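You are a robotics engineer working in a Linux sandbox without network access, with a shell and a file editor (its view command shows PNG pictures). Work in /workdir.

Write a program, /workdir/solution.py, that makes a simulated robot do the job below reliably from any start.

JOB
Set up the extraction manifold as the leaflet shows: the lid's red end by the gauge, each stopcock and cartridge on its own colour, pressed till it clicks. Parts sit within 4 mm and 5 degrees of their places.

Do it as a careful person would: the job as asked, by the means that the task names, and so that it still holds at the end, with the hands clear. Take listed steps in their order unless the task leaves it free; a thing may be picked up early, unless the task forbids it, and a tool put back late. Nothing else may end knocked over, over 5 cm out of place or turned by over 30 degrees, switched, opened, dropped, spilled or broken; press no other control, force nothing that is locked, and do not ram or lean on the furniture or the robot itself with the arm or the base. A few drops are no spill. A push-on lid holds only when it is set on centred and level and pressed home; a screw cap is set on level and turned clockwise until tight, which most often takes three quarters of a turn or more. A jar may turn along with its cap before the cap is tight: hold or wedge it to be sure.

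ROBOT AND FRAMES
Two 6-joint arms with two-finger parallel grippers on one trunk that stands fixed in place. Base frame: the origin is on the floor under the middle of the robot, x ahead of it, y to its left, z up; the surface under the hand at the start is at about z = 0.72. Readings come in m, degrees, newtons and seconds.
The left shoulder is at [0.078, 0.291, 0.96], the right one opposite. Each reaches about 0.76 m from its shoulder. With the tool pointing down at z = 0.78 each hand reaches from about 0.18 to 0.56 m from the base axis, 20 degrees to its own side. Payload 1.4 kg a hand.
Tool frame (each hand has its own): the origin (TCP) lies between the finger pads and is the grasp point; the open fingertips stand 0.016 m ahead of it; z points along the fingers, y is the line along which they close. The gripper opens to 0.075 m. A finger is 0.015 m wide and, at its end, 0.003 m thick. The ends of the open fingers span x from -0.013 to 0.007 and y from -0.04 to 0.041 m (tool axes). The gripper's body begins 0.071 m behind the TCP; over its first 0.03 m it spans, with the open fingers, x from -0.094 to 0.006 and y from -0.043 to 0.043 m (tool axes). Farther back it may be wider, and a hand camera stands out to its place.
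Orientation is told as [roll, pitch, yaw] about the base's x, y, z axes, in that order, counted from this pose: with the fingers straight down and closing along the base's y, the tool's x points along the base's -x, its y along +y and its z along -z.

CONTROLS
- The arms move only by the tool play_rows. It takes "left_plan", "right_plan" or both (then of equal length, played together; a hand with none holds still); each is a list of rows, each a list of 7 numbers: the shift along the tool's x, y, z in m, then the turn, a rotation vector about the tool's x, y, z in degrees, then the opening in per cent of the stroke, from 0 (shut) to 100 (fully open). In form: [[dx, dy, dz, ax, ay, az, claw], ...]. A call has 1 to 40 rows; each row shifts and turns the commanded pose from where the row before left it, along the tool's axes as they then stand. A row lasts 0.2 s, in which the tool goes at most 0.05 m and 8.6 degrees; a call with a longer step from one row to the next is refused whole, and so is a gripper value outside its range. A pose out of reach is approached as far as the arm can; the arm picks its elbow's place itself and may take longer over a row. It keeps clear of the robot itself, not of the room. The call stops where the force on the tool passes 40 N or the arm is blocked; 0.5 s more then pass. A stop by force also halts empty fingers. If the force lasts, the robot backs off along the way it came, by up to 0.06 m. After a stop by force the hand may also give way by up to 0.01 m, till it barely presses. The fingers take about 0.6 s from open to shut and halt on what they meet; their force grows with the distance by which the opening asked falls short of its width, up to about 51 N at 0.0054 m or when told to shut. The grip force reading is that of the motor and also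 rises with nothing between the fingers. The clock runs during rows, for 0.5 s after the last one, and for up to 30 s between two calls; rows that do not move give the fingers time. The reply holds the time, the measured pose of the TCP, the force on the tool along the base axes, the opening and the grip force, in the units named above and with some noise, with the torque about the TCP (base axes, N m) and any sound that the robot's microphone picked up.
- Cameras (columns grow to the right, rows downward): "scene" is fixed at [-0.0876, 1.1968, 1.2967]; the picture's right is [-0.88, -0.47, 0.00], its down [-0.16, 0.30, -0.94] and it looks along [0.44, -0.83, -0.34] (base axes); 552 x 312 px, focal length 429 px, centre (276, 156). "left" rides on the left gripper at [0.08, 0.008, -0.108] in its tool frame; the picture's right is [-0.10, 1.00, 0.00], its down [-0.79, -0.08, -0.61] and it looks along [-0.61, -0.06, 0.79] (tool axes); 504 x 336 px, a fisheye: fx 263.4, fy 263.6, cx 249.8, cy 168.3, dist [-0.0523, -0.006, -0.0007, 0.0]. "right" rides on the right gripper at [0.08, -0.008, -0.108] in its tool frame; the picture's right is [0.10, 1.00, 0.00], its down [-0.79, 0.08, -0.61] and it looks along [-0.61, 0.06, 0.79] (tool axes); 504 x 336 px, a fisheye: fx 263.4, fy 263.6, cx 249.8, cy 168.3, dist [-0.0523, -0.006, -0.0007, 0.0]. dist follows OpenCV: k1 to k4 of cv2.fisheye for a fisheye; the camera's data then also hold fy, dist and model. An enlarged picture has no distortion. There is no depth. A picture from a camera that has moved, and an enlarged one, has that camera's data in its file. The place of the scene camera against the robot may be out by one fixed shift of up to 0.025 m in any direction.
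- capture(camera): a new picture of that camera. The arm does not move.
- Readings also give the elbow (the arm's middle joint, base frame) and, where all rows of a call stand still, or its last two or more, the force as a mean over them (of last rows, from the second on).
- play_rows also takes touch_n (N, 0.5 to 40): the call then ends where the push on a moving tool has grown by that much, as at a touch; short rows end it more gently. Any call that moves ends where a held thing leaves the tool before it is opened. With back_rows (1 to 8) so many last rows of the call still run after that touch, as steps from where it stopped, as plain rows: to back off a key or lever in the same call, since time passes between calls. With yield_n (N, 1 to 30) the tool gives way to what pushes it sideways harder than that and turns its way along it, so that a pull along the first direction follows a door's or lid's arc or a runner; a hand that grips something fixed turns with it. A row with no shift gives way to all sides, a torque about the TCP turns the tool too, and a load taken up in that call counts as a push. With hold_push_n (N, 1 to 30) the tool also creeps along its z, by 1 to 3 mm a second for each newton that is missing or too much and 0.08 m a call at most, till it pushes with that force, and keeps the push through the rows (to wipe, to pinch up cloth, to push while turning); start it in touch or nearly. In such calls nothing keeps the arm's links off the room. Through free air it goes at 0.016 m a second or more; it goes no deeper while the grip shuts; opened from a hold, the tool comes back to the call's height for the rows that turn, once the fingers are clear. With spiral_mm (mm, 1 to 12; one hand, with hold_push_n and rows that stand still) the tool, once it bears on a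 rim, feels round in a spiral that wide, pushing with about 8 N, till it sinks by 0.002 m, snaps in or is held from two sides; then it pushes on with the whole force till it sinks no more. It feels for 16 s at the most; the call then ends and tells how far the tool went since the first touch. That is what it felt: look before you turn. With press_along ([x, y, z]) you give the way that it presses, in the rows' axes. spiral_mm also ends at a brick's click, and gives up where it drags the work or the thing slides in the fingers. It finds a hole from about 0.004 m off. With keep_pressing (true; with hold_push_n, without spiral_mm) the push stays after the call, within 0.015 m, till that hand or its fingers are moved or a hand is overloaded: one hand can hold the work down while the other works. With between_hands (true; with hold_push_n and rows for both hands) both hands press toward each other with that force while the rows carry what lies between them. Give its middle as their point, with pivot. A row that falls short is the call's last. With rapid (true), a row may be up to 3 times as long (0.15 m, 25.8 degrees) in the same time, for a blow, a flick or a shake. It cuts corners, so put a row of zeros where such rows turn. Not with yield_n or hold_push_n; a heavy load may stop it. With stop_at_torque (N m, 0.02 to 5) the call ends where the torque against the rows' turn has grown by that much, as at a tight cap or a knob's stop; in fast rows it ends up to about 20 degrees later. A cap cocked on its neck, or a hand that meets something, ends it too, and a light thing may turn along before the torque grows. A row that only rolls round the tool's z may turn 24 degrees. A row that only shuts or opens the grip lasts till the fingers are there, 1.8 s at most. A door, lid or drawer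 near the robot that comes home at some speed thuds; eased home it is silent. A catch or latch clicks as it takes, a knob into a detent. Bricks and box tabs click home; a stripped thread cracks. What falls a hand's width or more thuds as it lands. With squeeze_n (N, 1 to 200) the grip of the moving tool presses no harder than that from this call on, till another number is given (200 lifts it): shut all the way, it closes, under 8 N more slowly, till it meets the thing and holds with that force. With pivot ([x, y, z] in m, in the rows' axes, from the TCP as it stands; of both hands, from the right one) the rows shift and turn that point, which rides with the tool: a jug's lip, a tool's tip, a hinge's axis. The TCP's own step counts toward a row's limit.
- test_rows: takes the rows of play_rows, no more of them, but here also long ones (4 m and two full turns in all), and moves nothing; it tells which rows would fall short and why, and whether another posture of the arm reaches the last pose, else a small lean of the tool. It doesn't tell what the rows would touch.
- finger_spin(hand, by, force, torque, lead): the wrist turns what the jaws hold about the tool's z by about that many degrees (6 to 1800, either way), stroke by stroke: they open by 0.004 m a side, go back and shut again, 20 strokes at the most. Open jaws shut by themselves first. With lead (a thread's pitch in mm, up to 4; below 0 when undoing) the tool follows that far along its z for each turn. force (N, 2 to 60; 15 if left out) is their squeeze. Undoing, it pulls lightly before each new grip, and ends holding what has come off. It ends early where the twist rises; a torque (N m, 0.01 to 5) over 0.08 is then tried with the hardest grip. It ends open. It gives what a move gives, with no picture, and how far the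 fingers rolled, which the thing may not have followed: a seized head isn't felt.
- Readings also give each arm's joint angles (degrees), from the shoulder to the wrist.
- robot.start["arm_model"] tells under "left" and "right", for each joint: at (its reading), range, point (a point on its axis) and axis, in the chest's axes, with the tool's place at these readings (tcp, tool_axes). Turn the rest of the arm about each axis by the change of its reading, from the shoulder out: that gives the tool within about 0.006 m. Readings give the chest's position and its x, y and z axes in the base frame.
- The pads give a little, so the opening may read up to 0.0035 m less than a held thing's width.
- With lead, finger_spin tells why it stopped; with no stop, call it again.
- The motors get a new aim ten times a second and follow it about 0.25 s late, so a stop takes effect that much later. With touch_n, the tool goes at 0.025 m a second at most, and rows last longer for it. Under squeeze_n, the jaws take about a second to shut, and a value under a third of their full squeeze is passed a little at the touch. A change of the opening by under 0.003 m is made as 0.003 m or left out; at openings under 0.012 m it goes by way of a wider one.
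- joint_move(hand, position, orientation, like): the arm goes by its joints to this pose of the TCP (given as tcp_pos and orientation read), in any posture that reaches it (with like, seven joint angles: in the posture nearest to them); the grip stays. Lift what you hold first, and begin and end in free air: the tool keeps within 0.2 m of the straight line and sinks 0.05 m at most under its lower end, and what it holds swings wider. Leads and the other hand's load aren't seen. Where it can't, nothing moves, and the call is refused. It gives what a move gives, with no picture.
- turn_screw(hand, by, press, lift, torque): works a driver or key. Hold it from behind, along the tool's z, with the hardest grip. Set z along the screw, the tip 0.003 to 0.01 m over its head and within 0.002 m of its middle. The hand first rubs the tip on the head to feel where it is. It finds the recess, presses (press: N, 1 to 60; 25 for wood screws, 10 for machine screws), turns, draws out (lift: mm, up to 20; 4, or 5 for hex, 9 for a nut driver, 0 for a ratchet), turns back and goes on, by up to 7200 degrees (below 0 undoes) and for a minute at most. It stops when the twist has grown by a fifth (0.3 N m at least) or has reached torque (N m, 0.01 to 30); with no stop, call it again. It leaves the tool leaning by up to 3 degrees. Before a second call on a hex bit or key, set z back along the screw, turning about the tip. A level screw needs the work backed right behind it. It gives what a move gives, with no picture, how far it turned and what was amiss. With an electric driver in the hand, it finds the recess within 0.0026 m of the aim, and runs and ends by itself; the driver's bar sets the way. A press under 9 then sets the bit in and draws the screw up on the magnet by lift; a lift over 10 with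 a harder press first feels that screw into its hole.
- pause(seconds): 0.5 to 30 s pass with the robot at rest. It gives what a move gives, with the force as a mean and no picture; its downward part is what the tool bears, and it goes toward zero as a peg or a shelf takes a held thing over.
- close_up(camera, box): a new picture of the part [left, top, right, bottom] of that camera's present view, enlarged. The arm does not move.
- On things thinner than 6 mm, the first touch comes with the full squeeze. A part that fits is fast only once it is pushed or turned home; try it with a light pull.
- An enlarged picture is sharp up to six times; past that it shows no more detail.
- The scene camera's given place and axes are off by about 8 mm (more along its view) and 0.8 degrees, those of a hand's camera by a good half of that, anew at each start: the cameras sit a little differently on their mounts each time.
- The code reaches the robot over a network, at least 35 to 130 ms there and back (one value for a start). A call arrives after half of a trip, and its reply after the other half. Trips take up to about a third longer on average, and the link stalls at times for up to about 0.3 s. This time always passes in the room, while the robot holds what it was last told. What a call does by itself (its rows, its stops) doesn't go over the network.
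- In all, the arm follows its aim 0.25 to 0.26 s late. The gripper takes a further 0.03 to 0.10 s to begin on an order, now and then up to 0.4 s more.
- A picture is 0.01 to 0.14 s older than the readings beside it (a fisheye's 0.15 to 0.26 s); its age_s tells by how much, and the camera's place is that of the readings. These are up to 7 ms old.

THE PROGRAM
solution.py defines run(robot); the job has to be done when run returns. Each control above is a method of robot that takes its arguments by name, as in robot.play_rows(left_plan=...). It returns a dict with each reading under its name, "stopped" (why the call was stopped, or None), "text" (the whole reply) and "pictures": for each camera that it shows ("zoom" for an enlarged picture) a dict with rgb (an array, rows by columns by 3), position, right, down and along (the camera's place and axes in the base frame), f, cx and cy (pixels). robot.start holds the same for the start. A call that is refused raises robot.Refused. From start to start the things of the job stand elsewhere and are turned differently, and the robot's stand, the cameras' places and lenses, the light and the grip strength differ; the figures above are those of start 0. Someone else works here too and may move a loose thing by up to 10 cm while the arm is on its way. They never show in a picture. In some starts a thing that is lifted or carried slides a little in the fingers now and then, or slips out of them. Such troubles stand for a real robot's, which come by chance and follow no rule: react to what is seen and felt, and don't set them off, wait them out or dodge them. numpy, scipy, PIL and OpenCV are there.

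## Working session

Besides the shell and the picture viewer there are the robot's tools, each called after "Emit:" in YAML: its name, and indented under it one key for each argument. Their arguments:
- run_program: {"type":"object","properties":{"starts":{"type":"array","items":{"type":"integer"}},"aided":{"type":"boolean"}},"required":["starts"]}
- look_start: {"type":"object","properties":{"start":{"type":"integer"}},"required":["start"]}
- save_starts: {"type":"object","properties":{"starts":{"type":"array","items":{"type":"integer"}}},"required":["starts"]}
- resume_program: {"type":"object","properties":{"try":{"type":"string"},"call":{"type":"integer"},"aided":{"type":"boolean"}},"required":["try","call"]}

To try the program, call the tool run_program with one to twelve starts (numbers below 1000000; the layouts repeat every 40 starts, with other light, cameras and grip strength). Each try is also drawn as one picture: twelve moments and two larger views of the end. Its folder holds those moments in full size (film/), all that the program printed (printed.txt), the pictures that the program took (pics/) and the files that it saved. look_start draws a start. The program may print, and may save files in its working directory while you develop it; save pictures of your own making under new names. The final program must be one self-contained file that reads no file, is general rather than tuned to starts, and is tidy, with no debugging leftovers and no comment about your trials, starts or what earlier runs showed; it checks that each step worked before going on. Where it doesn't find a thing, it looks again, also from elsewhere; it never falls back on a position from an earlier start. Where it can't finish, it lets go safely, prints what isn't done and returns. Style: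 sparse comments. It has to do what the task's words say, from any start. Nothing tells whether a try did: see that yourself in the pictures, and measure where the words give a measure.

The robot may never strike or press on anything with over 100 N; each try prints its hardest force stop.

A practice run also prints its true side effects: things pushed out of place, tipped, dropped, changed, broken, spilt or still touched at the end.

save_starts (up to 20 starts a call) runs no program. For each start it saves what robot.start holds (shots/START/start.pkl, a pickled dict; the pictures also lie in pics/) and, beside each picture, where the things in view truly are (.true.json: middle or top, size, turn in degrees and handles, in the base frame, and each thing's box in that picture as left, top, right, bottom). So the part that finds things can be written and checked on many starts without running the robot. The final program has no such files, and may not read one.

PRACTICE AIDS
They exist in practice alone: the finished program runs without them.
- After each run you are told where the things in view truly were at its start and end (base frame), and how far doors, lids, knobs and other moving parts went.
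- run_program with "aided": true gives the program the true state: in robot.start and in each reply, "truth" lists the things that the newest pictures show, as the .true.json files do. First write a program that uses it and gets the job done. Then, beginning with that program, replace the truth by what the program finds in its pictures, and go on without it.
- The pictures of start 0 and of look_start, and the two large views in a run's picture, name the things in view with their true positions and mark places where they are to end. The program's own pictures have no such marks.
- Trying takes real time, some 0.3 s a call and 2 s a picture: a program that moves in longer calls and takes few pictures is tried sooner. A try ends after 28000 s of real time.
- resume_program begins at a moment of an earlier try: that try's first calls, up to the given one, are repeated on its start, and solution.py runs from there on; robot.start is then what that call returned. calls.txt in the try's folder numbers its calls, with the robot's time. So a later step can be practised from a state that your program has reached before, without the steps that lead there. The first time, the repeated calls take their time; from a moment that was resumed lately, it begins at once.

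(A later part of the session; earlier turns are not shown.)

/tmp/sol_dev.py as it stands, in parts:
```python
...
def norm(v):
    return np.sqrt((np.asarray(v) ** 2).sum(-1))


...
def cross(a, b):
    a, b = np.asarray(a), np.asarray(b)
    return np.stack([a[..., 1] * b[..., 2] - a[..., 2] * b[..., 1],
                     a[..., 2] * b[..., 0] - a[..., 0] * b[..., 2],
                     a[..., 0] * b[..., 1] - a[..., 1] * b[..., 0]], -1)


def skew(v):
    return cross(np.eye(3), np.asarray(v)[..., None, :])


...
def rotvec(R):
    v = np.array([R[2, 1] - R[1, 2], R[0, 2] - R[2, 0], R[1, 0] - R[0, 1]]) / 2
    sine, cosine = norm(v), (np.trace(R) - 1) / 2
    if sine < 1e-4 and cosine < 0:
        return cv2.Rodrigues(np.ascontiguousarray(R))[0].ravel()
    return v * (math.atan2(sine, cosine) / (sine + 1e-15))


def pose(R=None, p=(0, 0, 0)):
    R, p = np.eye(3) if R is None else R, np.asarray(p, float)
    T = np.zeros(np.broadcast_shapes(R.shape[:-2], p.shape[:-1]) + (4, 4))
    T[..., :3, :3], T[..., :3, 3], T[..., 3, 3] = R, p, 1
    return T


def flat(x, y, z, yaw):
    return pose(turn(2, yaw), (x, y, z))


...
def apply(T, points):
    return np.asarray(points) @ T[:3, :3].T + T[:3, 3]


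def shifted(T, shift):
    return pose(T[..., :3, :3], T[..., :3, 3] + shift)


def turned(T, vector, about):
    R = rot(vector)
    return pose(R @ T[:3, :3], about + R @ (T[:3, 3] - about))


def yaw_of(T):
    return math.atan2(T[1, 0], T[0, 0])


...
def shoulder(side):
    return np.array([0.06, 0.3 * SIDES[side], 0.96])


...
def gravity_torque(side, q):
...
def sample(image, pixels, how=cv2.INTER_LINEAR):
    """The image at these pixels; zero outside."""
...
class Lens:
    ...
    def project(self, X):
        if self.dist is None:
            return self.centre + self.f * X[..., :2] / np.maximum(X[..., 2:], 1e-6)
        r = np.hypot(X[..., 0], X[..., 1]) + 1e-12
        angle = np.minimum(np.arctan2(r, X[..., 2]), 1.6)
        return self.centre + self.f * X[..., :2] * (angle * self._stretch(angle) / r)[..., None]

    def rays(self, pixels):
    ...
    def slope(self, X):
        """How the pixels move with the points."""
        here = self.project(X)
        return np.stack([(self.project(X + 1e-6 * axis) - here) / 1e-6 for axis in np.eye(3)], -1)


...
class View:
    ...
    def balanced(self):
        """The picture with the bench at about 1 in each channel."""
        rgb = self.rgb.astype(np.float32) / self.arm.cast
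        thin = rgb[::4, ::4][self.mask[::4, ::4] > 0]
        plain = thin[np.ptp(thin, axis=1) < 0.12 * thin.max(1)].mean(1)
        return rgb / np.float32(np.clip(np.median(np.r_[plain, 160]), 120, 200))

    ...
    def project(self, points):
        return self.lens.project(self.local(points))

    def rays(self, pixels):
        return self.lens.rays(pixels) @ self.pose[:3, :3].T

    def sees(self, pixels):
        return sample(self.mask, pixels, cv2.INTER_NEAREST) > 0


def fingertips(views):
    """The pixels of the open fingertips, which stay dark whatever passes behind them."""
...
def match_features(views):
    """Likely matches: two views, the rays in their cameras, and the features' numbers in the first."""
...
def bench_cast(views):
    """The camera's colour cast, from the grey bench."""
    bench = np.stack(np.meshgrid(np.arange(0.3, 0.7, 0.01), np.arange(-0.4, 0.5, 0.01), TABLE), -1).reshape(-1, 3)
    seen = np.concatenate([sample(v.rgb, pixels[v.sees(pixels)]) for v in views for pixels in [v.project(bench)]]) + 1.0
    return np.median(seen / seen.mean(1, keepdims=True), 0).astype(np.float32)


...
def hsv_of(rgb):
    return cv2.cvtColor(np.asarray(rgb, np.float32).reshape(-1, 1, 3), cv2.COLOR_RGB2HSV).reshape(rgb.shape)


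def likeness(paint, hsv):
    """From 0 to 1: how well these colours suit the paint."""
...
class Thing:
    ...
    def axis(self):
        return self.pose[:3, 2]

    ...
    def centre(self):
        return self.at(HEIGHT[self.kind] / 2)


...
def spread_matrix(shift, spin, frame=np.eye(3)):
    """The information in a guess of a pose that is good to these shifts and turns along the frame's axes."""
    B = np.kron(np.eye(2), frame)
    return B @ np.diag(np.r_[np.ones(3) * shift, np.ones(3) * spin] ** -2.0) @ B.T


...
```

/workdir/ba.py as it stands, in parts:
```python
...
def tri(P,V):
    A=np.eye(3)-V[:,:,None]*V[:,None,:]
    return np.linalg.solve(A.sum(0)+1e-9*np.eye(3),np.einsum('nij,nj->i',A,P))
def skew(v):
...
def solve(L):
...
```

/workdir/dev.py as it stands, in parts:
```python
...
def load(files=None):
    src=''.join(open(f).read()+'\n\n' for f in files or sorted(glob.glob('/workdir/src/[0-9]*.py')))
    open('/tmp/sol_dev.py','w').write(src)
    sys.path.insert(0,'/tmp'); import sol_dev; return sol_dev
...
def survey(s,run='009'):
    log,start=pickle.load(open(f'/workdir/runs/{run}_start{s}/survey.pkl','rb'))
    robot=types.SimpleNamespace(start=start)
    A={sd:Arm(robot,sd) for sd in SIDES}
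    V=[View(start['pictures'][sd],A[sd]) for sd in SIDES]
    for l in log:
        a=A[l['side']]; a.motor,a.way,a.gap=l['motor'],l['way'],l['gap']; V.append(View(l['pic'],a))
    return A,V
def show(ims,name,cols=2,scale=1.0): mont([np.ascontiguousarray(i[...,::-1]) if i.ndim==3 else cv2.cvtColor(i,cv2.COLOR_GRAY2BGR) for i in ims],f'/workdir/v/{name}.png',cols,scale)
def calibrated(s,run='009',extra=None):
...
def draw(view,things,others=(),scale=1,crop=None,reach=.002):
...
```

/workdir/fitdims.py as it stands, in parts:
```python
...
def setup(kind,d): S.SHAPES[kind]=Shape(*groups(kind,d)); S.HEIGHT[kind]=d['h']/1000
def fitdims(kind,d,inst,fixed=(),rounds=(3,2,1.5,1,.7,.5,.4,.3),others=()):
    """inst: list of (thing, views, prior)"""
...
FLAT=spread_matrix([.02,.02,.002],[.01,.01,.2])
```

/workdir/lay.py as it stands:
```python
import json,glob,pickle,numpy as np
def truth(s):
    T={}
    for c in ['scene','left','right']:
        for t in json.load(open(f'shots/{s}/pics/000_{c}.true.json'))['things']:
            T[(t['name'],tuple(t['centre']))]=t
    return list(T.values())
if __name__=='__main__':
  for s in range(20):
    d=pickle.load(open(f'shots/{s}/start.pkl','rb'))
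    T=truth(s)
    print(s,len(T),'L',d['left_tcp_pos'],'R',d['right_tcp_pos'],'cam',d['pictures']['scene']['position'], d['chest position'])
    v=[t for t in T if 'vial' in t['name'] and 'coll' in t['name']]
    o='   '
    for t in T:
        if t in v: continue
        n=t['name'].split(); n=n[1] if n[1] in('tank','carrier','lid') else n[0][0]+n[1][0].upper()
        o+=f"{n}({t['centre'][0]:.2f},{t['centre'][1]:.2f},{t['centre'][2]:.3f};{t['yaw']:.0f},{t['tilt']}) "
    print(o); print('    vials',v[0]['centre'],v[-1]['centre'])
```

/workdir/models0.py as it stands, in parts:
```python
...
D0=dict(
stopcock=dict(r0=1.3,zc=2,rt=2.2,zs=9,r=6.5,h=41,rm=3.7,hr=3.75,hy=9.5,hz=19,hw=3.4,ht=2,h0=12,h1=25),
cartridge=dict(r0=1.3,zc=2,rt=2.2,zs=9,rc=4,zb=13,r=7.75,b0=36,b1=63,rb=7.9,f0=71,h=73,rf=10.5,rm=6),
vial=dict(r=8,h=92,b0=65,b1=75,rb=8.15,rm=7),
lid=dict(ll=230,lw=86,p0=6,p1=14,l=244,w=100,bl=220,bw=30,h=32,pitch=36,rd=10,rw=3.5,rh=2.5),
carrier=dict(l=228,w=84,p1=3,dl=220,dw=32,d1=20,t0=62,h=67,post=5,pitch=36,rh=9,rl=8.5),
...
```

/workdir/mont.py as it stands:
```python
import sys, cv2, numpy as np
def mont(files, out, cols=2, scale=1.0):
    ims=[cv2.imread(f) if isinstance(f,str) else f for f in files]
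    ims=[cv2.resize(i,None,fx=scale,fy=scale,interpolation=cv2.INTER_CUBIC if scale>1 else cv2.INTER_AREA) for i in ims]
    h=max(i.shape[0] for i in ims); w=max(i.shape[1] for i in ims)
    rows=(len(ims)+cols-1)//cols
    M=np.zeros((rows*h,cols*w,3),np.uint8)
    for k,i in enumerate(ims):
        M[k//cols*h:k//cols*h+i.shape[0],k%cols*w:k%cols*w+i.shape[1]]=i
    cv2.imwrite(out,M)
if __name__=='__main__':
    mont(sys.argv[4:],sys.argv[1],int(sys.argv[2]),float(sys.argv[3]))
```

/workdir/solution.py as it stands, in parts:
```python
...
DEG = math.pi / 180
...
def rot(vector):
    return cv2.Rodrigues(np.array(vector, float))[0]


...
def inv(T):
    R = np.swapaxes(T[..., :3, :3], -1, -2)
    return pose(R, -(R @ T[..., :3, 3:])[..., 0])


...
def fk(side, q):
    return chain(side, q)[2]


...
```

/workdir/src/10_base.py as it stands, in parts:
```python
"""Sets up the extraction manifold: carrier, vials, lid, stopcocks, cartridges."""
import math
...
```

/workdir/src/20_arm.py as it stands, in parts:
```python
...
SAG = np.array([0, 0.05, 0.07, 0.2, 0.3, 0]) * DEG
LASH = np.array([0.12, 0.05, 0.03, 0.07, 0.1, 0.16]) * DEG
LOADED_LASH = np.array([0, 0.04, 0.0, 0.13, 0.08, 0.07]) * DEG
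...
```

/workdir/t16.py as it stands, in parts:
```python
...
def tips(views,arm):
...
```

```bash
cd /workdir && cat > t20.py <<'E'
from dev import *
L=pickle.load(open('runs/005_start0/log.pkl','rb'))
for l in L[-2:]+L[:1]:
    F=Lens(l['pic']); z=l['zooms'][0]; Z=Lens(z)
    print({k:v for k,v in z.items() if k!='rgb'}); print({k:v for k,v in l['pic'].items() if k!='rgb'})
    uv=np.stack(np.meshgrid(np.arange(504),np.arange(504)),-1); w=sample(l['pic']['rgb'],F.project(Z.rays(uv)))
    g=[cv2.cvtColor(x,cv2.COLOR_RGB2GRAY) for x in(w,z['rgb'])]
    s=cv2.SIFT_create(); (k1,d1),(k2,d2)=[s.detectAndCompute(x,None) for x in g]
    m=[a for a,b in cv2.BFMatcher().knnMatch(d1,d2,k=2) if a.distance<.6*b.distance]
    p=np.array([k1[a.queryIdx].pt for a in m]);q=np.array([k2[a.trainIdx].pt for a in m])
    if len(m)>4: print(len(m),np.median(q-p,0),cv2.estimateAffine2D(p,q)[0])
E
python t20.py
```

```text
{'position': array([ 0.427, -0.136,  0.945]), 'right': array([-0.079,  0.996, -0.036]), 'down': array([0.485, 0.071, 0.871]), 'along': array([ 0.871,  0.051, -0.489]), 'f': 368.5, 'cx': 256.4, 'cy': 366.3, 'age_s': 0.208}
{'position': array([ 0.427, -0.136,  0.945]), 'right': array([-0.079,  0.996, -0.036]), 'down': array([0.486, 0.07 , 0.871]), 'along': array([ 0.871,  0.051, -0.489]), 'f': 263.4, 'cx': 249.8, 'cy': 168.3, 'fy': 263.6, 'dist': array([-0.052, -0.006, -0.001,  0.   ]), 'model': 'fisheye', 'age_s': 0.211}
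57 [ 1.104 -0.5  ] [[ 0.999 -0.006  3.429]
 [ 0.003  1.005 -3.231]]
{'position': array([ 0.48 , -0.269,  0.954]), 'right': array([-0.699,  0.713, -0.049]), 'down': array([0.298, 0.353, 0.887]), 'along': array([ 0.65 ,  0.605, -0.46 ]), 'f': 368.7, 'cx': 251.3, 'cy': 377.4, 'age_s': 0.195}
{'position': array([ 0.479, -0.269,  0.954]), 'right': array([-0.698,  0.714, -0.049]), 'down': array([0.299, 0.353, 0.887]), 'along': array([ 0.651,  0.604, -0.46 ]), 'f': 263.4, 'cx': 249.8, 'cy': 168.3, 'fy': 263.6, 'dist': array([-0.052, -0.006, -0.001,  0.   ]), 'model': 'fisheye', 'age_s': 0.208}
60 [-0.577 -0.166] [[ 1.001 -0.002 -0.233]
 [-0.002  0.994  1.878]]
{'position': array([ 0.365, -0.117,  0.961]), 'right': array([-0.091,  0.996,  0.017]), 'down': array([0.912, 0.077, 0.404]), 'along': array([ 0.401,  0.052, -0.915]), 'f': 1230.9, 'cx': 194.9, 'cy': 816.3, 'age_s': 0.222}
{'position': array([ 0.365, -0.117,  0.961]), 'right': array([-0.091,  0.996,  0.017]), 'down': array([0.911, 0.077, 0.404]), 'along': array([ 0.401,  0.052, -0.915]), 'f': 263.4, 'cx': 249.8, 'cy': 168.3, 'fy': 263.6, 'dist': array([-0.052, -0.006, -0.001,  0.   ]), 'model': 'fisheye', 'age_s': 0.225}
```

```bash
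cd /workdir && cat > t21.py <<'E'
from fitdims import *
import lay
d=dict(D0['lid'],p0=8.8,p1=15,bl=216,bw=28,pitch=35,rd=11.2,rw=3.8,rh=2.25); setup('lid',d)
A,V,pts,Z=calibrated(0,extra='005')
for vs in (V[:22],V[22:],Z[-3:]):
    t=Thing('lid',flat(.638,-.128,.72,140*DEG)); vs=[v for v in vs if norm(v.eye-t.centre)<.5]
    f=fit(t,vs,[],FLAT,.005); print(len(vs),f.quality,f.count,f.thing.centre.round(4),f.thing.axis,yaw_of(f.thing.pose)/DEG)
for s in range(1,12):
    A,V,pts=calibrated(s); T=[t for t in lay.truth(s) if 'lid' in t['name']][0]
    t=Thing('lid',flat(*T['centre'][:2],.72,T['yaw']*DEG)); vs=[v for v in V if norm(v.eye-t.centre)<.5]
    f=fit(t,vs,[],FLAT,.005); print(len(vs),round(f.quality,2),f.count,((f.thing.centre-T['centre'])*1e3).round(1),f.thing.axis,round(yaw_of(f.thing.pose)/DEG-T['yaw'],1))
E
python t21.py
```

```text
8 0.7113470239940923 1377 [ 0.632 -0.125  0.728] [ 0.018 -0.004  1.   ] 140.09215750610716
14 0.43614390327019786 2697 [ 0.633 -0.126  0.731] [0.049 0.036 0.998] 140.11432223524693
3 0.30066653447393243 1786 [ 0.634 -0.131  0.74 ] [ 0.008 -0.024  1.   ] 140.19392074391473
4 0.67 932 [  3.5 -10.   -8.1] [0.015 0.008 1.   ] -0.3
8 0.78 1089 [-1.6 -1.  -6.7] [ 0.013 -0.003  1.   ] 0.3
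8 0.28 1514 [ 0.7 -0.6 -0.5] [-0.015 -0.006  1.   ] -0.9
5 0.51 681 [ 5.   4.5 -7.2] [0.008 0.001 1.   ] 0.1
9 0.29 1261 [0.4 2.2 4.2] [0.005 0.008 1.   ] -0.8
7 0.29 768 [ 4.4 -4.6 -4.2] [-0.011  0.001  1.   ] -0.9
5 0.26 786 [-1.9 -1.3 -1.3] [0.025 0.012 1.   ] 0.4
3 0.35 460 [ 3.7 -4.5 -4.5] [ 0.004 -0.004  1.   ] -0.2
3 0.5 468 [-4.5  0.8 -4.7] [0.014 0.002 1.   ] 1.8
10 0.21 1773 [-1.3 -1.1  0.7] [ 0.011 -0.012  1.   ] -0.1
9 0.7 1914 [ 1.   3.8 -7.3] [0.02  0.004 1.   ] -0.1
```

```bash
cd /workdir && cat > t22.py <<'E'
from fitdims import *
import lay
for s in range(0,8):
    A,V,pts=calibrated(s); o=f'{s} '
    for T in lay.truth(s):
        if 'stopcock' in T['name']:
            c=COLOURS.index(T['name'].split()[0]); P=[];R=[]
            for v in V:
                u=v.project(np.array(T['centre']))
                if not v.sees(u[None])[0] or norm(v.eye-T['centre'])>.45: continue
                g=np.stack(np.meshgrid(np.arange(-22,23),np.arange(-22,23)),-1)+u
                w=likeness(c,hsv_of(sample(v.balanced,g)))
                if w.sum()>50: P.append(v.eye); R.append(v.rays((g*w[...,None]).sum((0,1))/w.sum()))
            if len(P)<3: continue
            P=np.array(P);R=np.array(R);M=np.eye(3)-R[:,:,None]*R[:,None]
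            x=np.linalg.solve(M.sum(0),np.einsum('nij,nj->i',M,P)); o+=f"{np.round(T['centre'][:2],2)}{((x-T['centre'])*1e3).round(0)} "
    print(o)
print([t for t in lay.truth(0) if 'lid' in t['name'] or 'carr' in t['name'] or 'tank' in t['name']])
E
python t22.py
```

```text
0 [ 0.41 -0.11][-3.  3. -3.] [0.33 0.09][-5. -3. -0.] [ 0.39 -0.32][-9.  1. -4.] [ 0.36 -0.1 ][-2.  1.  7.] [ 0.3  -0.01][-5.  4. -2.] [ 0.41 -0.23][-1.  2. -3.] 
1 [ 0.28 -0.01][10. -8. -4.] [0.29 0.13][ 9. -9. -3.] [ 0.3  -0.07][ 4. -2. -4.] [0.3  0.08][ 5. -8.  0.] [ 0.29 -0.16][  3. -10.  -1.] 
2 [ 0.36 -0.14][ 2. -1.  7.] [0.31 0.05][ 4. -4. -1.] [ 0.33 -0.31][-1.  4. -3.] [ 0.3  -0.04][-4.  3. -1.] [ 0.36 -0.06][ 2. -1.  7.] [ 0.32 -0.22][ 3. -1. -1.] 
3 [ 0.32 -0.04][-1. -4. -3.] [0.33 0.11][10. -3. -4.] [ 0.36 -0.19][-4. -2. -4.] [ 0.4  -0.01][  2. -12.  -4.] [0.31 0.03][ 0. -4. -2.] [ 0.31 -0.14][ 1. -8.  0.] 
4 [ 0.33 -0.2 ][-14.   3.   0.] [ 0.4  -0.06][-7.  7. -2.] [ 0.36 -0.3 ][-7.  1. -2.] [0.38 0.02][-8.  4. -0.] [0.3  0.02][-6.  1.  2.] [ 0.36 -0.18][-2.  4.  9.] 
5 [ 0.33 -0.15][3. 6. 2.] [0.34 0.05][-3. 10. -2.] [ 0.46 -0.32][13. 17. -6.] [ 0.36 -0.1 ][ 9. 10.  7.] [ 0.3  -0.03][2. 2. 1.] [ 0.26 -0.19][12.  5.  3.] 
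6 [ 0.36 -0.19][-9. -1. -6.] [0.37 0.04][-15.   0.  -3.] [ 0.36 -0.31][-15.  -0.  -3.] [ 0.42 -0.16][-8. -1.  4.] [ 0.42 -0.12][-9. -1.  5.] [ 0.4 -0.3][-9. -5. -3.] 
7 [ 0.29 -0.15][-6. 10. -3.] [0.4  0.04][-18.  12.  -1.] [ 0.34 -0.25][-8. 13. -0.] [ 0.36 -0.1 ][-7. 10.  7.] [0.5  0.05][-14.  17.  -4.] [ 0.36 -0.18][-3. 10.  9.] 
[{'name': 'vacuum tank', 'centre': [0.518, 0.132, 0.779], 'size': [0.264, 0.122, 0.118], 'yaw': 0.0, 'tilt': 0, 'foot_top_z': [0.72, 0.838], 'box': [356, 134, 448, 250]}, {'name': 'vial carrier', 'centre': [0.533, 0.354, 0.753], 'size': [0.228, 0.084, 0.067], 'yaw': -98.0, 'tilt': 0, 'foot_top_z': [0.72, 0.787], 'handles': [[0.533, 0.354, 0.781]], 'box': [405, 171, 479, 230]}, {'name': 'manifold lid', 'centre': [0.638, -0.128, 0.736], 'size': [0.244, 0.1, 0.032], 'yaw': 140.0, 'tilt': 0, 'foot_top_z': [0.72, 0.752], 'handles': [[0.638, -0.128, 0.744]], 'box': [188, 175, 306, 252]}]
```

```bash
cd /workdir && cat > t23.py <<'E'
from fitdims import *
import lay,os
d=dict(D0['lid'],p0=8.8,p1=15,bl=216,bw=28,pitch=35,rd=11.2,rw=3.8,rh=2.25); setup('lid',d)
def campose(v,p,m0,nudge):
    sd=v.arm.side; tq=gravity_torque(sd,v.motor)
    q=v.motor+p['off']+(SAG+p['sag'])*tq+(LOADED_LASH+p['ll'])*np.tanh(tq/.05)-(LASH+p['lash'])*v.way+p['gear']*(v.motor-np.array([0,20,100,50,90,0])*DEG)+nudge
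    B=shifted(turned(np.eye(4),p['base'][3:],shoulder(sd)),p['base'][:3])
    return B@fk(sd,q)@m0@pose(rot(p['mount'][3:]),p['mount'][:3])
def cal(s,pri,wob=WOBBLE):
    A,V=survey(s); arms=list(A.values()); m0=[a.mount for a in arms]; tips=[fingertips([v for v in V if v.arm is a]) for a in arms]
    pairs=match_features(V)
    import copy
    keys=list(pri); n=6*len(keys); sp=np.concatenate([np.ones(6)*pri[k] for k in keys]*2+[wob]*len(V))+1e-9; x=np.zeros(len(sp))
    def P(x,k): 
        p={kk:np.zeros(6) for kk in('off','sag','ll','lash','gear','base','mount','lens')}; p.update({kk:x[k*n+6*j:k*n+6*j+6] for j,kk in enumerate(keys)}); return p
    def ray(U,l):
        th=np.arccos(U[:,2]); r=norm(U[:,:2]); t2=th*(1+l[0]+l[1]*th**2+l[2]*th**4); xy=U[:,:2]/r[:,None]*t2[:,None]+l[3:5]; xy[:,1]*=1+l[5]; t2=norm(xy)
        return np.c_[xy/t2[:,None]*np.sin(t2)[:,None],np.cos(t2)]
    for scale in np.r_[np.geomspace(.06,.0015,12),[.0015]*4]:
        sp2=sp.copy()
        H,g=np.diag(sp2**-2.),x/sp2**2; T=[];M=[]; cost=0
        for k in (0,1):
            j=k*n+6*keys.index('mount'); own=slice(j,j+6); m=m0[k]@pose(rot(x[own][3:]),x[own][:3]); X=apply(inv(m),OPEN_TIPS); sl=arms[k].lens.slope(X)
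            J=np.concatenate([-sl,sl@skew(X)],-1).reshape(4,6)/.4; e=(arms[k].lens.project(X)-tips[k]).ravel()/.4; H[own,own]+=J.T@J; g[own]+=J.T@e; cost+=e@e
        for i,v in enumerate(V):
            k=arms.index(v.arm); o=2*n+6*i; t=campose(v,P(x,k),m0[k],x[o:o+6]); m=np.zeros((6,len(x)))
            if scale>.05 or abs(scale-.0056)<.002:
                for j in list(range(k*n,k*n+n))+list(range(o,o+6)):
                    if sp[j]<1e-8: continue
                    y=x.copy(); y[j]+=1e-5; t2=campose(v,P(y,k),m0[k],y[o:o+6]); m[:,j]=np.r_[t2[:3,3]-t[:3,3],rotvec(t2[:3,:3]@t[:3,:3].T)]/1e-5
                v.m=m
            T.append(t)
        for i,j,U0,W0,_ in pairs:
            ki,kj=arms.index(V[i].arm),arms.index(V[j].arm); li,lj=P(x,ki)['lens'],P(x,kj)['lens']
            U=ray(U0,li)@T[i][:3,:3].T; W=ray(W0,lj)@T[j][:3,:3].T
            t,nn=T[j][:3,3]-T[i][:3,3],cross(U,W); ac=2*t-U*(U@t)[:,None]-W*(W@t)[:,None]; size=np.sqrt(ac@t+1e-6)[:,None]; miss=(nn@t)[:,None]/size; bt=nn-miss*ac/size
            J=np.hstack([-bt,cross(U,cross(W,t)),bt,cross(W,cross(t,U))])/size@np.vstack([V[i].m,V[j].m])
            if 'lens' in keys and scale<.01:
                for c in range(6):
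                    e=np.eye(6)[c]*1e-5
                    J[:,ki*n+6*keys.index('lens')+c]+=cross(ray(U0,li+e)@T[i][:3,:3].T-U,W)@t/size[:,0]/1e-5
                    J[:,kj*n+6*keys.index('lens')+c]+=cross(U,ray(W0,lj+e)@T[j][:3,:3].T-W)@t/size[:,0]/1e-5
            w=(scale**2/(scale**2+miss**2))**2/(4*scale*.0015); H+=J.T@(J*w); g+=J.T@(miss*w)[:,0]; cost+=(miss**2/(scale**2+miss**2)).sum()/4
        x-=np.linalg.solve(H,g)
    for v,t in zip(V,T): v.pose=t; v.eye=t[:3,3]
    for a in arms: a.cast=bench_cast([v for v in V if v.arm is a])
    TT=[t for t in lay.truth(s) if 'lid' in t['name']][0]
    t=Thing('lid',flat(*TT['centre'][:2],.72,TT['yaw']*DEG)); vs=[v for v in V if norm(v.eye-t.centre)<.5]
    for r in(.015,.004): f=fit(t,vs,[],spread_matrix([.02,.02,.01],[.05,.05,.2]),r); t=f.thing
    print(s,f'cost {cost+((x/sp)**2).sum():.0f} nudge {((x/sp)[2*n:]**2).sum():.0f} lid q {f.quality:.2f}',((f.thing.centre-TT['centre'])*1e3).round(1),f.thing.axis[:2])
    return x,keys,n
if __name__=='__main__':
  base=dict(off=OFFSET_SPREAD,mount=MOUNT_SPREAD)
  for name,ex in dict(none={},base=dict(base=np.r_[[.005]*3,[.02]*3]),sag=dict(sag=np.array([0,.1,.1,.5,.5,0])*DEG,ll=.2*DEG,lash=.15*DEG),gear=dict(gear=.01),lens=dict(lens=.01)).items():
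    print(name)
    for s in (0,1,4,11):
        x,keys,n=cal(s,{**base,**ex})
        for k in ex:
            j=6*keys.index(k); sc=1e3 if k in('base','gear','lens') else 1/DEG; print('      ',k,(x[j:j+6]*sc).round(2),(x[n+j:n+j+6]*sc).round(2))
E
python t23.py
```

```text
none
0 cost 552 nudge 27 lid q 0.71 [-6.8  3.  -7.4] [ 0.021 -0.003]
1 cost 660 nudge 68 lid q 0.74 [  3.4 -10.6  -8.1] [0.017 0.003]
4 cost 540 nudge 24 lid q 0.80 [-9.6  3.6 -8.6] [ 0.02  -0.001]
11 cost 609 nudge 25 lid q 0.71 [ 0.8  3.9 -7.4] [0.021 0.003]
base
0 cost 548 nudge 26 lid q 0.71 [-6.   2.7 -5.7] [ 0.017 -0.003]
       base [ 0.55  0.44 -0.42  2.56 -0.28  2.27] [-0.55 -0.44  0.42  1.34 -4.79  3.44]
1 cost 655 nudge 66 lid q 0.73 [ 4.6 -8.9 -5.5] [ 0.014 -0.   ]
       base [-0.92 -3.23  0.01  3.06 -7.01 -3.68] [ 0.92  3.23 -0.01 -1.13 -1.4  -4.91]
4 cost 541 nudge 25 lid q 0.81 [-9.2  5.3 -7.1] [ 0.019 -0.005]
       base [ 0.01 -1.01 -1.02  8.2  -4.45  2.47] [-0.01  1.01  1.02  3.29 -1.21 -1.35]
11 cost 608 nudge 26 lid q 0.71 [ 1.5  3.1 -5.7] [0.016 0.003]
       base [ 0.22  0.82  0.21  0.63 -3.38  1.57] [-0.22 -0.82 -0.21 -1.35 -2.57  1.03]
sag
0 cost 531 nudge 8 lid q 0.70 [-7.   3.2 -7.2] [ 0.023 -0.001]
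       sag [ 0.   -0.02 -0.    0.04  0.07  0.  ] [ 0.   -0.   -0.01  0.02  0.01  0.  ]
       ll [ 0.    0.04  0.01  0.    0.08 -0.04] [ 0.    0.01 -0.02 -0.07  0.02 -0.09]
       lash [ 0.08  0.02  0.07 -0.01 -0.03  0.09] [ 0.01 -0.03  0.01 -0.06 -0.09 -0.14]
1 cost 610 nudge 33 lid q 0.74 [  4.6 -11.8  -5.9] [0.015 0.001]
       sag [ 0.   -0.05 -0.05  0.22 -0.25  0.  ] [ 0.   -0.03 -0.03  0.11  0.04  0.  ]
       ll [ 0.    0.03 -0.01 -0.11 -0.01 -0.08] [ 0.    0.01 -0.   -0.13  0.02  0.03]
       lash [0.19 0.03 0.04 0.07 0.15 0.31] [ 0.12 -0.06 -0.04  0.09  0.09  0.13]
4 cost 531 nudge 18 lid q 0.81 [-9.4  4.2 -8.1] [ 0.02  -0.002]
       sag [ 0.   -0.01 -0.01 -0.09 -0.05  0.  ] [ 0.    0.   -0.04  0.07 -0.06  0.  ]
       ll [ 0.    0.02  0.02 -0.04  0.01 -0.04] [ 0.    0.03 -0.02 -0.07 -0.   -0.06]
       lash [0.1  0.03 0.01 0.06 0.05 0.13] [ 0.04  0.01 -0.02  0.01 -0.04  0.02]
11 cost 592 nudge 13 lid q 0.70 [ 1.6  4.8 -5.4] [0.02  0.004]
       sag [ 0.    0.01 -0.04  0.05 -0.17  0.  ] [ 0.   -0.03 -0.04 -0.1  -0.06  0.  ]
       ll [ 0.    0.02 -0.03 -0.03 -0.02 -0.1 ] [ 0.    0.02 -0.02 -0.12 -0.08 -0.05]
       lash [ 0.11  0.04  0.    0.07 -0.01  0.12] [ 0.06 -0.05 -0.06  0.03  0.03 -0.03]
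gear
0 cost 544 nudge 23 lid q 0.70 [-6.3  3.9 -6.9] [ 0.022 -0.002]
       gear [ 1.13 -3.41 -1.33  0.12 -0.27 -0.18] [-0.54  0.3   1.15  4.93  2.91  2.26]
1 cost 650 nudge 69 lid q 0.73 [  6.  -11.1  -7.4] [ 0.009 -0.001]
       gear [ 0.95  1.53  5.68 -1.75  4.85 -2.42] [-2.19 -3.42 -0.6  -3.46 -3.91  0.94]
4 cost 533 nudge 22 lid q 0.81 [-8.4  2.8 -9.3] [ 0.019 -0.001]
       gear [ 0.45 -0.86  2.27 -0.29 -1.85 -3.96] [ 1.05 -0.86 -0.31 -1.23  1.52  1.18]
11 cost 605 nudge 26 lid q 0.72 [ 2.4  4.6 -7.3] [0.018 0.002]
       gear [ 1.13 -1.92 -1.06 -2.79  4.16 -3.32] [-0.6  -1.67  2.02  3.54  2.02  1.06]
lens
0 cost 543 nudge 23 lid q 0.70 [-7.3  2.3 -8. ] [ 0.024 -0.002]
       lens [-5.36 -1.18  0.96  2.   -3.7   0.41] [-3.84 -0.27  0.55 -1.   -0.87  2.71]
1 cost 654 nudge 68 lid q 0.73 [ 3.3 -9.3 -8.2] [ 0.017 -0.004]
       lens [-1.93  0.55 -0.04  6.87  0.87  0.59] [-3.48 -0.47 -0.69  1.86  0.68  3.14]
4 cost 537 nudge 22 lid q 0.78 [-9.5  3.5 -8.9] [ 0.019 -0.   ]
       lens [-3.56  1.33  0.24  0.19 -2.49  1.07] [-4.28  2.57 -1.23  1.04  0.47  2.  ]
11 cost 600 nudge 21 lid q 0.69 [ 0.4  5.1 -7.2] [0.022 0.002]
       lens [-4.87 -1.74  1.93  2.44 -3.28  0.3 ] [-6.79  2.16  0.67  1.69 -3.88 -1.04]
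```

```bash
cd /workdir && cat > t24.py <<'E'
from fitdims import *
import lay
A,V,pts,Z=calibrated(3,extra='005')
LOOSE=spread_matrix([.02,.02,.01],[.03,.03,.2])
vs=Z[4:8]+[Z[9],Z[11]]
t=Thing('carrier',flat(.544,.522,.72,-90*DEG))
for r in(.015,.005): f=fit(t,vs,[],LOOSE,r); t=f.thing; print(f.quality,t.centre)
d=fitdims('carrier',D0['carrier'],[(t,vs+[v for v in V if norm(v.eye-t.centre)<.4],LOOSE)],fixed=('h',),rounds=(4,4,3,3,2,1.5,1,.7,.5,.4,.3))
k=Thing('tank',flat(.44-.01*.95*1-0.011*.31,.241+.01*.31-.011*.95,.72,162*DEG)); vk=Z[:4]
for r in(.015,.005): f=fit(k,vk,[],LOOSE,r); k=f.thing; print(f.quality,k.centre)
d=fitdims('tank',D0['tank'],[(k,vk+[v for v in V if norm(v.eye-k.centre)<.45],LOOSE)],fixed=('h','il','iw','floor'),rounds=(6,6,4,4,3,3,2,1.5,1,.7,.5,.4,.3))
show([draw(v,[t],scale=1.6,crop=540) for v in vs[:3]]+[draw(v,[k],scale=1.6,crop=540) for v in vk[:3]],'d',3)
E
python t24.py
```

```text
0.26583225186543424 [0.55  0.519 0.757]
0.32198518194302994 [0.553 0.52  0.755]
carrier l=229.43(0.33) w=82.29(0.16) p1=0.40(0.19) dl=217.27(0.37) dw=32.11(0.13) d1=10.36(0.20) t0=54.12(0.23) post=5.30(0.20) pitch=35.42(0.07) rh=9.53(0.07) rl=8.67(0.09)
    [0.558 0.51  0.747] [0.562 0.51  0.714] [-0.117  0.001  0.993] -91.4
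0.3154488393950053 [0.437 0.224 0.769]
0.3647198214017954 [0.436 0.224 0.771]
tank l=239.60(0.30) w=92.27(0.12) z0=3.60(0.47) fx=105.00(3.00) fy=35.00(3.00) fr=7.00(3.00) gx=93.01(0.71) gz=60.93(1.31) gr=16.31(0.49) gt=24.66(0.36) nz=60.28(2.96) nr=3.95(2.80) nl=20.85(2.62)
    [0.437 0.225 0.77 ] [0.435 0.224 0.711] [0.034 0.015 0.999] 160.5
```

View /workdir/v/d.png

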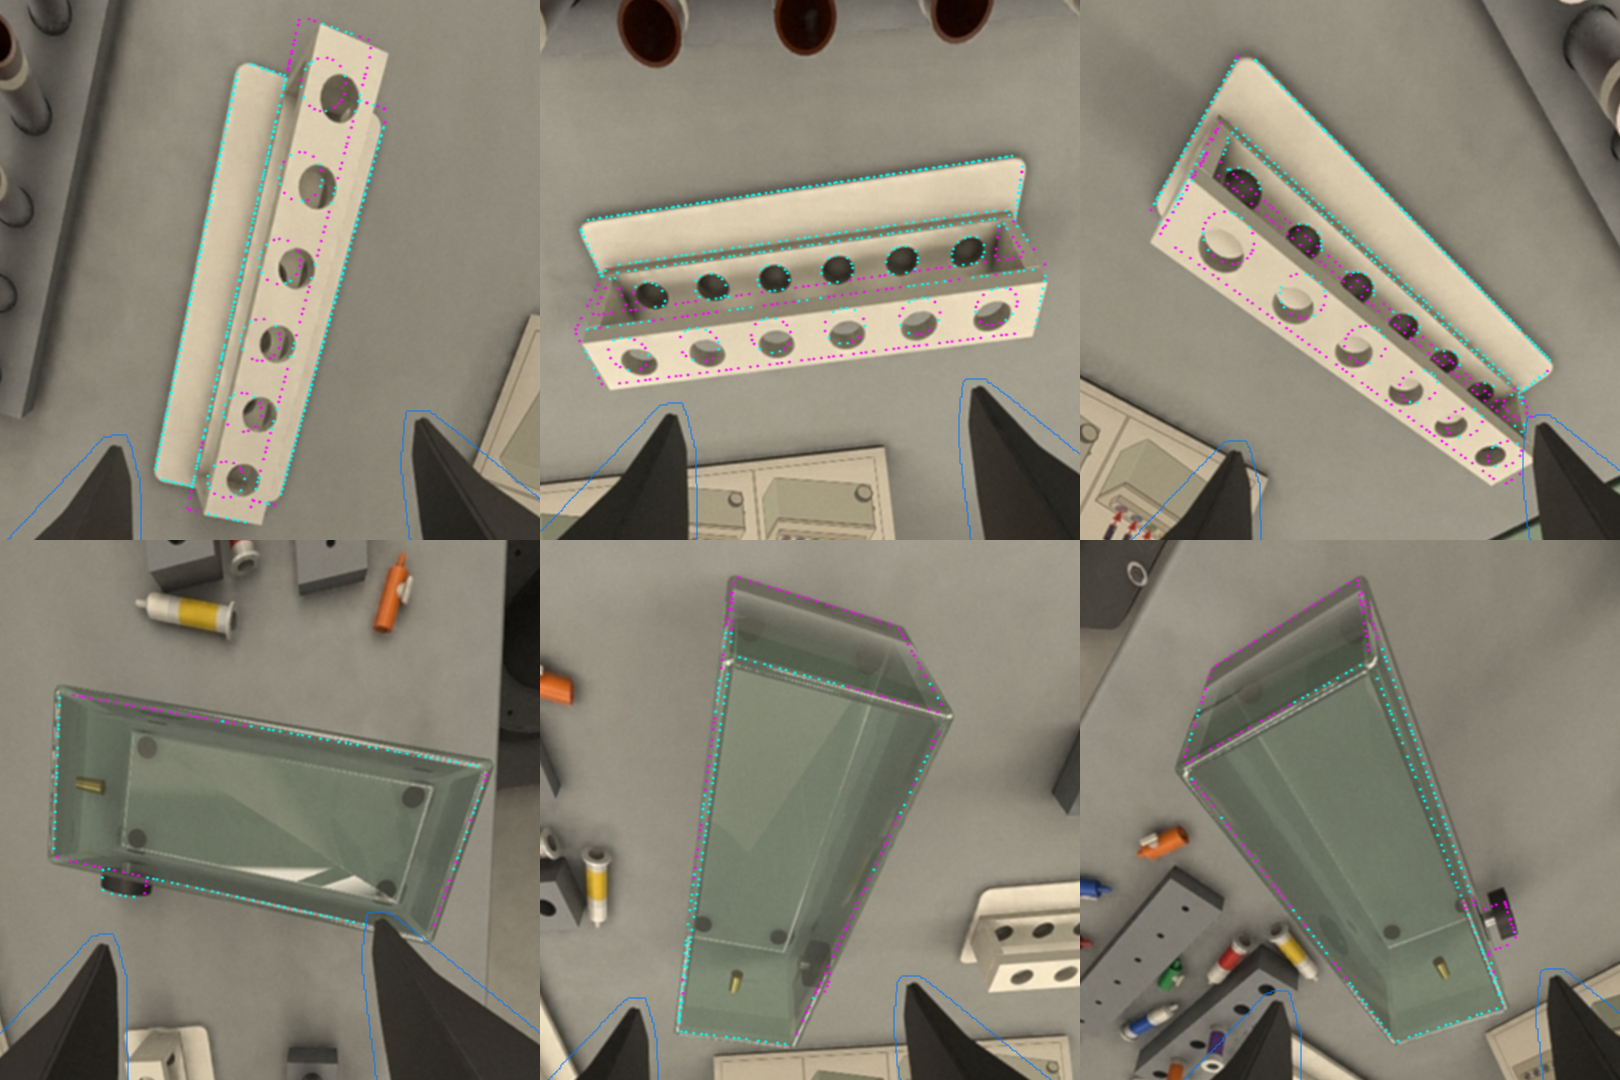

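```bash
cd /workdir && cat > t25.py <<'E'
from dev import *
out=[]
for s in (0,3,8):
    A,V,pts=calibrated(s)
    X,Y=np.meshgrid(np.arange(.74,.24,-.002),np.arange(.6,-.55,-.002),indexing='ij')
    G=[np.log(v.balanced.mean(2)+.05) for v in V]
    zs=np.arange(.700,.735,.002); C=[]
    for z in zs:
        P=np.stack([X,Y,0*X+z],-1); s1=0;s2=0;n=0
        for v,g in zip(V,G):
            u=v.project(P); ok=(v.sees(u)&(norm(P-v.eye)<.5)).astype(np.float32); im=sample(g,u)
            h=cv2.GaussianBlur(im,(0,0),1)-cv2.GaussianBlur(im,(0,0),4)
            ok=cv2.erode(ok*(abs(h)<.035),np.ones((13,13))); h=h*ok
            s1=s1+h;s2=s2+h*h;n=n+ok
        C.append((cv2.GaussianBlur((s1*s1-s2)/np.maximum(n-1,1),(0,0),18)/(1e-7+cv2.GaussianBlur(s2*(n>1),(0,0),18))))
        if abs(z-.718)<1e-4: out.append(np.clip(128+s1/np.maximum(n,1)*8000,0,255).astype(np.uint8))
    C=np.array(C); b=zs[C.argmax(0)]
    print(s); print(((b[12::28,12::36]-.72)*1e3*np.where(C.max(0)[12::28,12::36]>.25,1,np.nan)).round(0))
show(out,'d',2,1.3)
E
python t25.py
```

```text
0
[[-14. -20.   4.   2.  -4.  -4.  -2.  -2.  nan  nan -14. -16. -18. -10.  -6.  -4.]
 [-14.   2.   2.   2.  -4.  -4.   2.  nan  nan  nan -14.  -4.  -6.  -6.  -6.  -4.]
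 [-14.   2.   6.  14.  14.  -6. -12.  nan  -4. -16.  -4.  -4.  -8.  -6.  -6.  -6.]
 [-12. -12.  -4.  -8.  -6.  nan  nan  nan   0.   0.  -4.  -4.  -8.  -8.  -4.  -4.]
 [-10.  -8.  -4.  -4.  -2.  -2.  nan -10.   2.   0.  -4.  -6.  -6.  -4.  -4.   0.]
 [ nan  -8.  -4.  -2.  -2.  -2.  -2.   4.   4.   6.   6.  -4.  -2.  -2.  -4.  -4.]
 [ nan  -8.  -2.  -2.  -2.   2.   2.   2.   4.   6.   2.   0.  -2.  -2.  -2.  -4.]
 [ nan  -8.  -6.  -2.   0.   2.   0.   0.   0.   2.   0.   0.   0.  -2.   0.   0.]
 [ 12.  10.  -6.  -2.   0.   2.   2.   0.   0.   0.   0.   0.   0.   0.   0.   0.]]
3
[[ -8. -10.  -8. -10.   0.   0. -14. -10. -10. -10. -18. -18. -14.  -2.  -4.  -6.]
 [ 14.  14.  -8.  -6.   0.  -4. -10. -10.  -6.  -6.  -8. -10. -12. -14.   0.  -6.]
 [ 12.  12.  -8.  -8.  -4.  -4.  -8.  -8.  -6.  -8.  -8.  -8. -10. -12. -12.  -6.]
 [-20.  -8.  -8. -12. -10.  -4.  -6.  -6.  -6.  -6. -10.  -8.  -8. -10. -10. -10.]
 [-16.  -8.  -4.  -6. -10.  nan  -4.  -6.  -4.  -2.  -2.  -4.  -6.  -8.  -4.   0.]
 [-20.  -2.  -6.  -6.  -4.  nan  -6.  -6.  -4.  -4.  -4.  -4.  -4.  -6.  -6.   0.]
 [ -2.   0.  -4.  -4.  -2.   0.  -6.  -6.  -6.  -2.  -4.  -4.  -4.  -6.  -6.   0.]
 [ -4.   0.  -2.  -6.  -2.   0.  -2.  -4.  -6.   0.  -2.  -2.  -2.  -4.  -4.  -2.]
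 [ -4.  -4.  nan  nan -10.   2.  -4. -20.  nan   0.   0.  -2.  -2.  -4.  -2.  -2.]]
8
[[ 14.  -6. -14. -14.  -2.   4.  -2. -18. -20. -14. -18.  14.  -8. -20. -20.  14.]
 [ 14.  -6. -10. -10.  -2.   4.  -2.  -2.  -2. -14. -20.  14.  -8.   0. -20.  14.]
 [ nan -18.  -2.  -2.   0.   4.   0.   8.  nan  nan -20.  -4.  -4.   0.   0. -12.]
 [ -8.  -8.  -2.  -6.   0.  -2.   0.  -2.  nan  nan -12.  -4.   6.   6.  -2. -12.]
 [ -6.  -8.  -4.  -6.  -4.  -2.  -2.  -2.  -2.  -2.  -4.  -4.   8.  10.  -2.   0.]
 [ 14.  -6.   2.  -2.   4.   0.  -2.  -2.  -2.  nan  -2.  -2.  -2.  -2.   0.   0.]
 [ 14.  nan   0.  -2.  -2.   6.   0.   2.   0.  nan   0.  -2.  -2.  -2.   2.  -2.]
 [ 14.  nan  -2.  -4.  -6. -20. -20.   6.  -2.  nan  -2.  -2. -16.  -2.  -2.   2.]
 [ nan  nan  nan  nan  nan -20. -20. -12.  -4.  nan -10.  -4. -20.  nan  nan  nan]]
```

```bash
cd /workdir && cat > t26.py <<'E'
import t23
from t23 import *
orig=t23.campose
for d2 in (0,-.5,-1,-1.5):
    def cp(v,p,m0,nudge): 
        p=dict(p); p['off']=p['off']+np.array([0,d2*DEG,0,0,0,0]); return orig(v,p,m0,nudge)
    t23.campose=cp; print(d2)
    sp=OFFSET_SPREAD.copy(); sp[1]=.3*DEG
    for s in (0,4,11):
        x,keys,n=cal(s,dict(off=sp,mount=MOUNT_SPREAD)); print('     ',(x[:6]/DEG).round(2),(x[n:n+6]/DEG).round(2))
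E
python t26.py; python - <<'E'
import pickle
log,st=pickle.load(open('/workdir/runs/009_start0/survey.pkl','rb'))
for l in log[::4]: print(l['reply']['chest position'],l['reply']['chest axes'])
E
```

```text
0
0 cost 552 nudge 27 lid q 0.71 [-6.7  3.1 -7.3] [ 0.021 -0.003]
      [-0.35  0.15  0.11  0.59 -0.63  2.01] [ 0.43 -0.04 -0.11 -0.07  0.4   1.29]
4 cost 540 nudge 24 lid q 0.80 [-9.6  3.5 -8.5] [ 0.02  -0.001]
      [-0.24 -0.07  0.36  0.77 -0.9  -3.27] [-0.16  0.09 -0.23  1.21 -0.88  2.14]
11 cost 609 nudge 26 lid q 0.71 [ 0.8  4.  -7.4] [0.021 0.003]
      [-0.33  0.08 -0.13 -1.19 -0.46 -0.26] [ 0.1  -0.11 -0.04 -2.03 -0.51  1.75]
-0.5
0 cost 557 nudge 28 lid q 0.71 [-6.9  3.1 -6.4] [ 0.021 -0.003]
      [-0.34  0.46  0.18  0.67 -0.63  2.01] [ 0.45  0.29 -0.06 -0.    0.4   1.29]
4 cost 544 nudge 24 lid q 0.79 [-10.1   3.3  -7.5] [ 0.02  -0.002]
      [-0.24  0.22  0.4   0.87 -0.92 -3.31] [-0.17  0.37 -0.13  1.27 -0.89  2.14]
11 cost 612 nudge 26 lid q 0.71 [ 0.5  3.8 -6.3] [0.021 0.003]
      [-0.31  0.38 -0.1  -1.09 -0.47 -0.3 ] [ 0.1   0.18  0.02 -1.95 -0.52  1.75]
-1
0 cost 568 nudge 30 lid q 0.71 [-7.2  3.1 -5.4] [ 0.02  -0.004]
      [-0.34  0.76  0.23  0.75 -0.64  2.01] [ 0.46  0.59 -0.01  0.08  0.4   1.28]
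4 cost 553 nudge 25 lid q 0.79 [-10.5   3.1  -6.5] [ 0.02  -0.002]
      [-0.22  0.5   0.44  0.98 -0.93 -3.34] [-0.18  0.64 -0.01  1.32 -0.91  2.14]
11 cost 621 nudge 27 lid q 0.71 [ 0.   3.6 -5. ] [0.021 0.003]
      [-0.3   0.66 -0.09 -0.94 -0.49 -0.35] [ 0.1   0.44  0.11 -1.87 -0.53  1.73]
-1.5
0 cost 585 nudge 32 lid q 0.71 [-7.6  2.8 -4. ] [ 0.02  -0.005]
      [-0.33  0.99  0.28  0.88 -0.66  1.97] [0.45 0.82 0.05 0.21 0.41 1.25]
4 cost 569 nudge 28 lid q 0.79 [-11.    2.8  -5.4] [ 0.02  -0.002]
      [-0.21  0.78  0.47  1.11 -0.94 -3.39] [-0.19  0.88  0.13  1.35 -0.93  2.12]
11 cost 636 nudge 30 lid q 0.71 [-0.5  3.6 -3.6] [0.021 0.003]
      [-0.3   0.91 -0.07 -0.78 -0.5  -0.39] [ 0.09  0.68  0.21 -1.81 -0.56  1.7 ]
[0.0001, 0.0, 0.96] [[1.0, -0.0001, 0.0], [0.0001, 1.0, 0.0], [0.0, 0.0, 1.0]]
[0.0001, 0.0, 0.96] [[1.0, 0.0, 0.0], [0.0, 1.0, 0.0], [0.0, 0.0, 1.0]]
[0.0001, 0.0, 0.96] [[1.0, 0.0, 0.0], [0.0, 1.0, 0.0], [0.0, 0.0, 1.0]]
[0.0001, 0.0, 0.96] [[1.0, 0.0, 0.0], [0.0, 1.0, 0.0], [0.0, 0.0, 1.0]]
[0.0001, 0.0, 0.96] [[1.0, 0.0, 0.0], [0.0, 1.0, 0.0], [0.0, 0.0, 1.0]]
```

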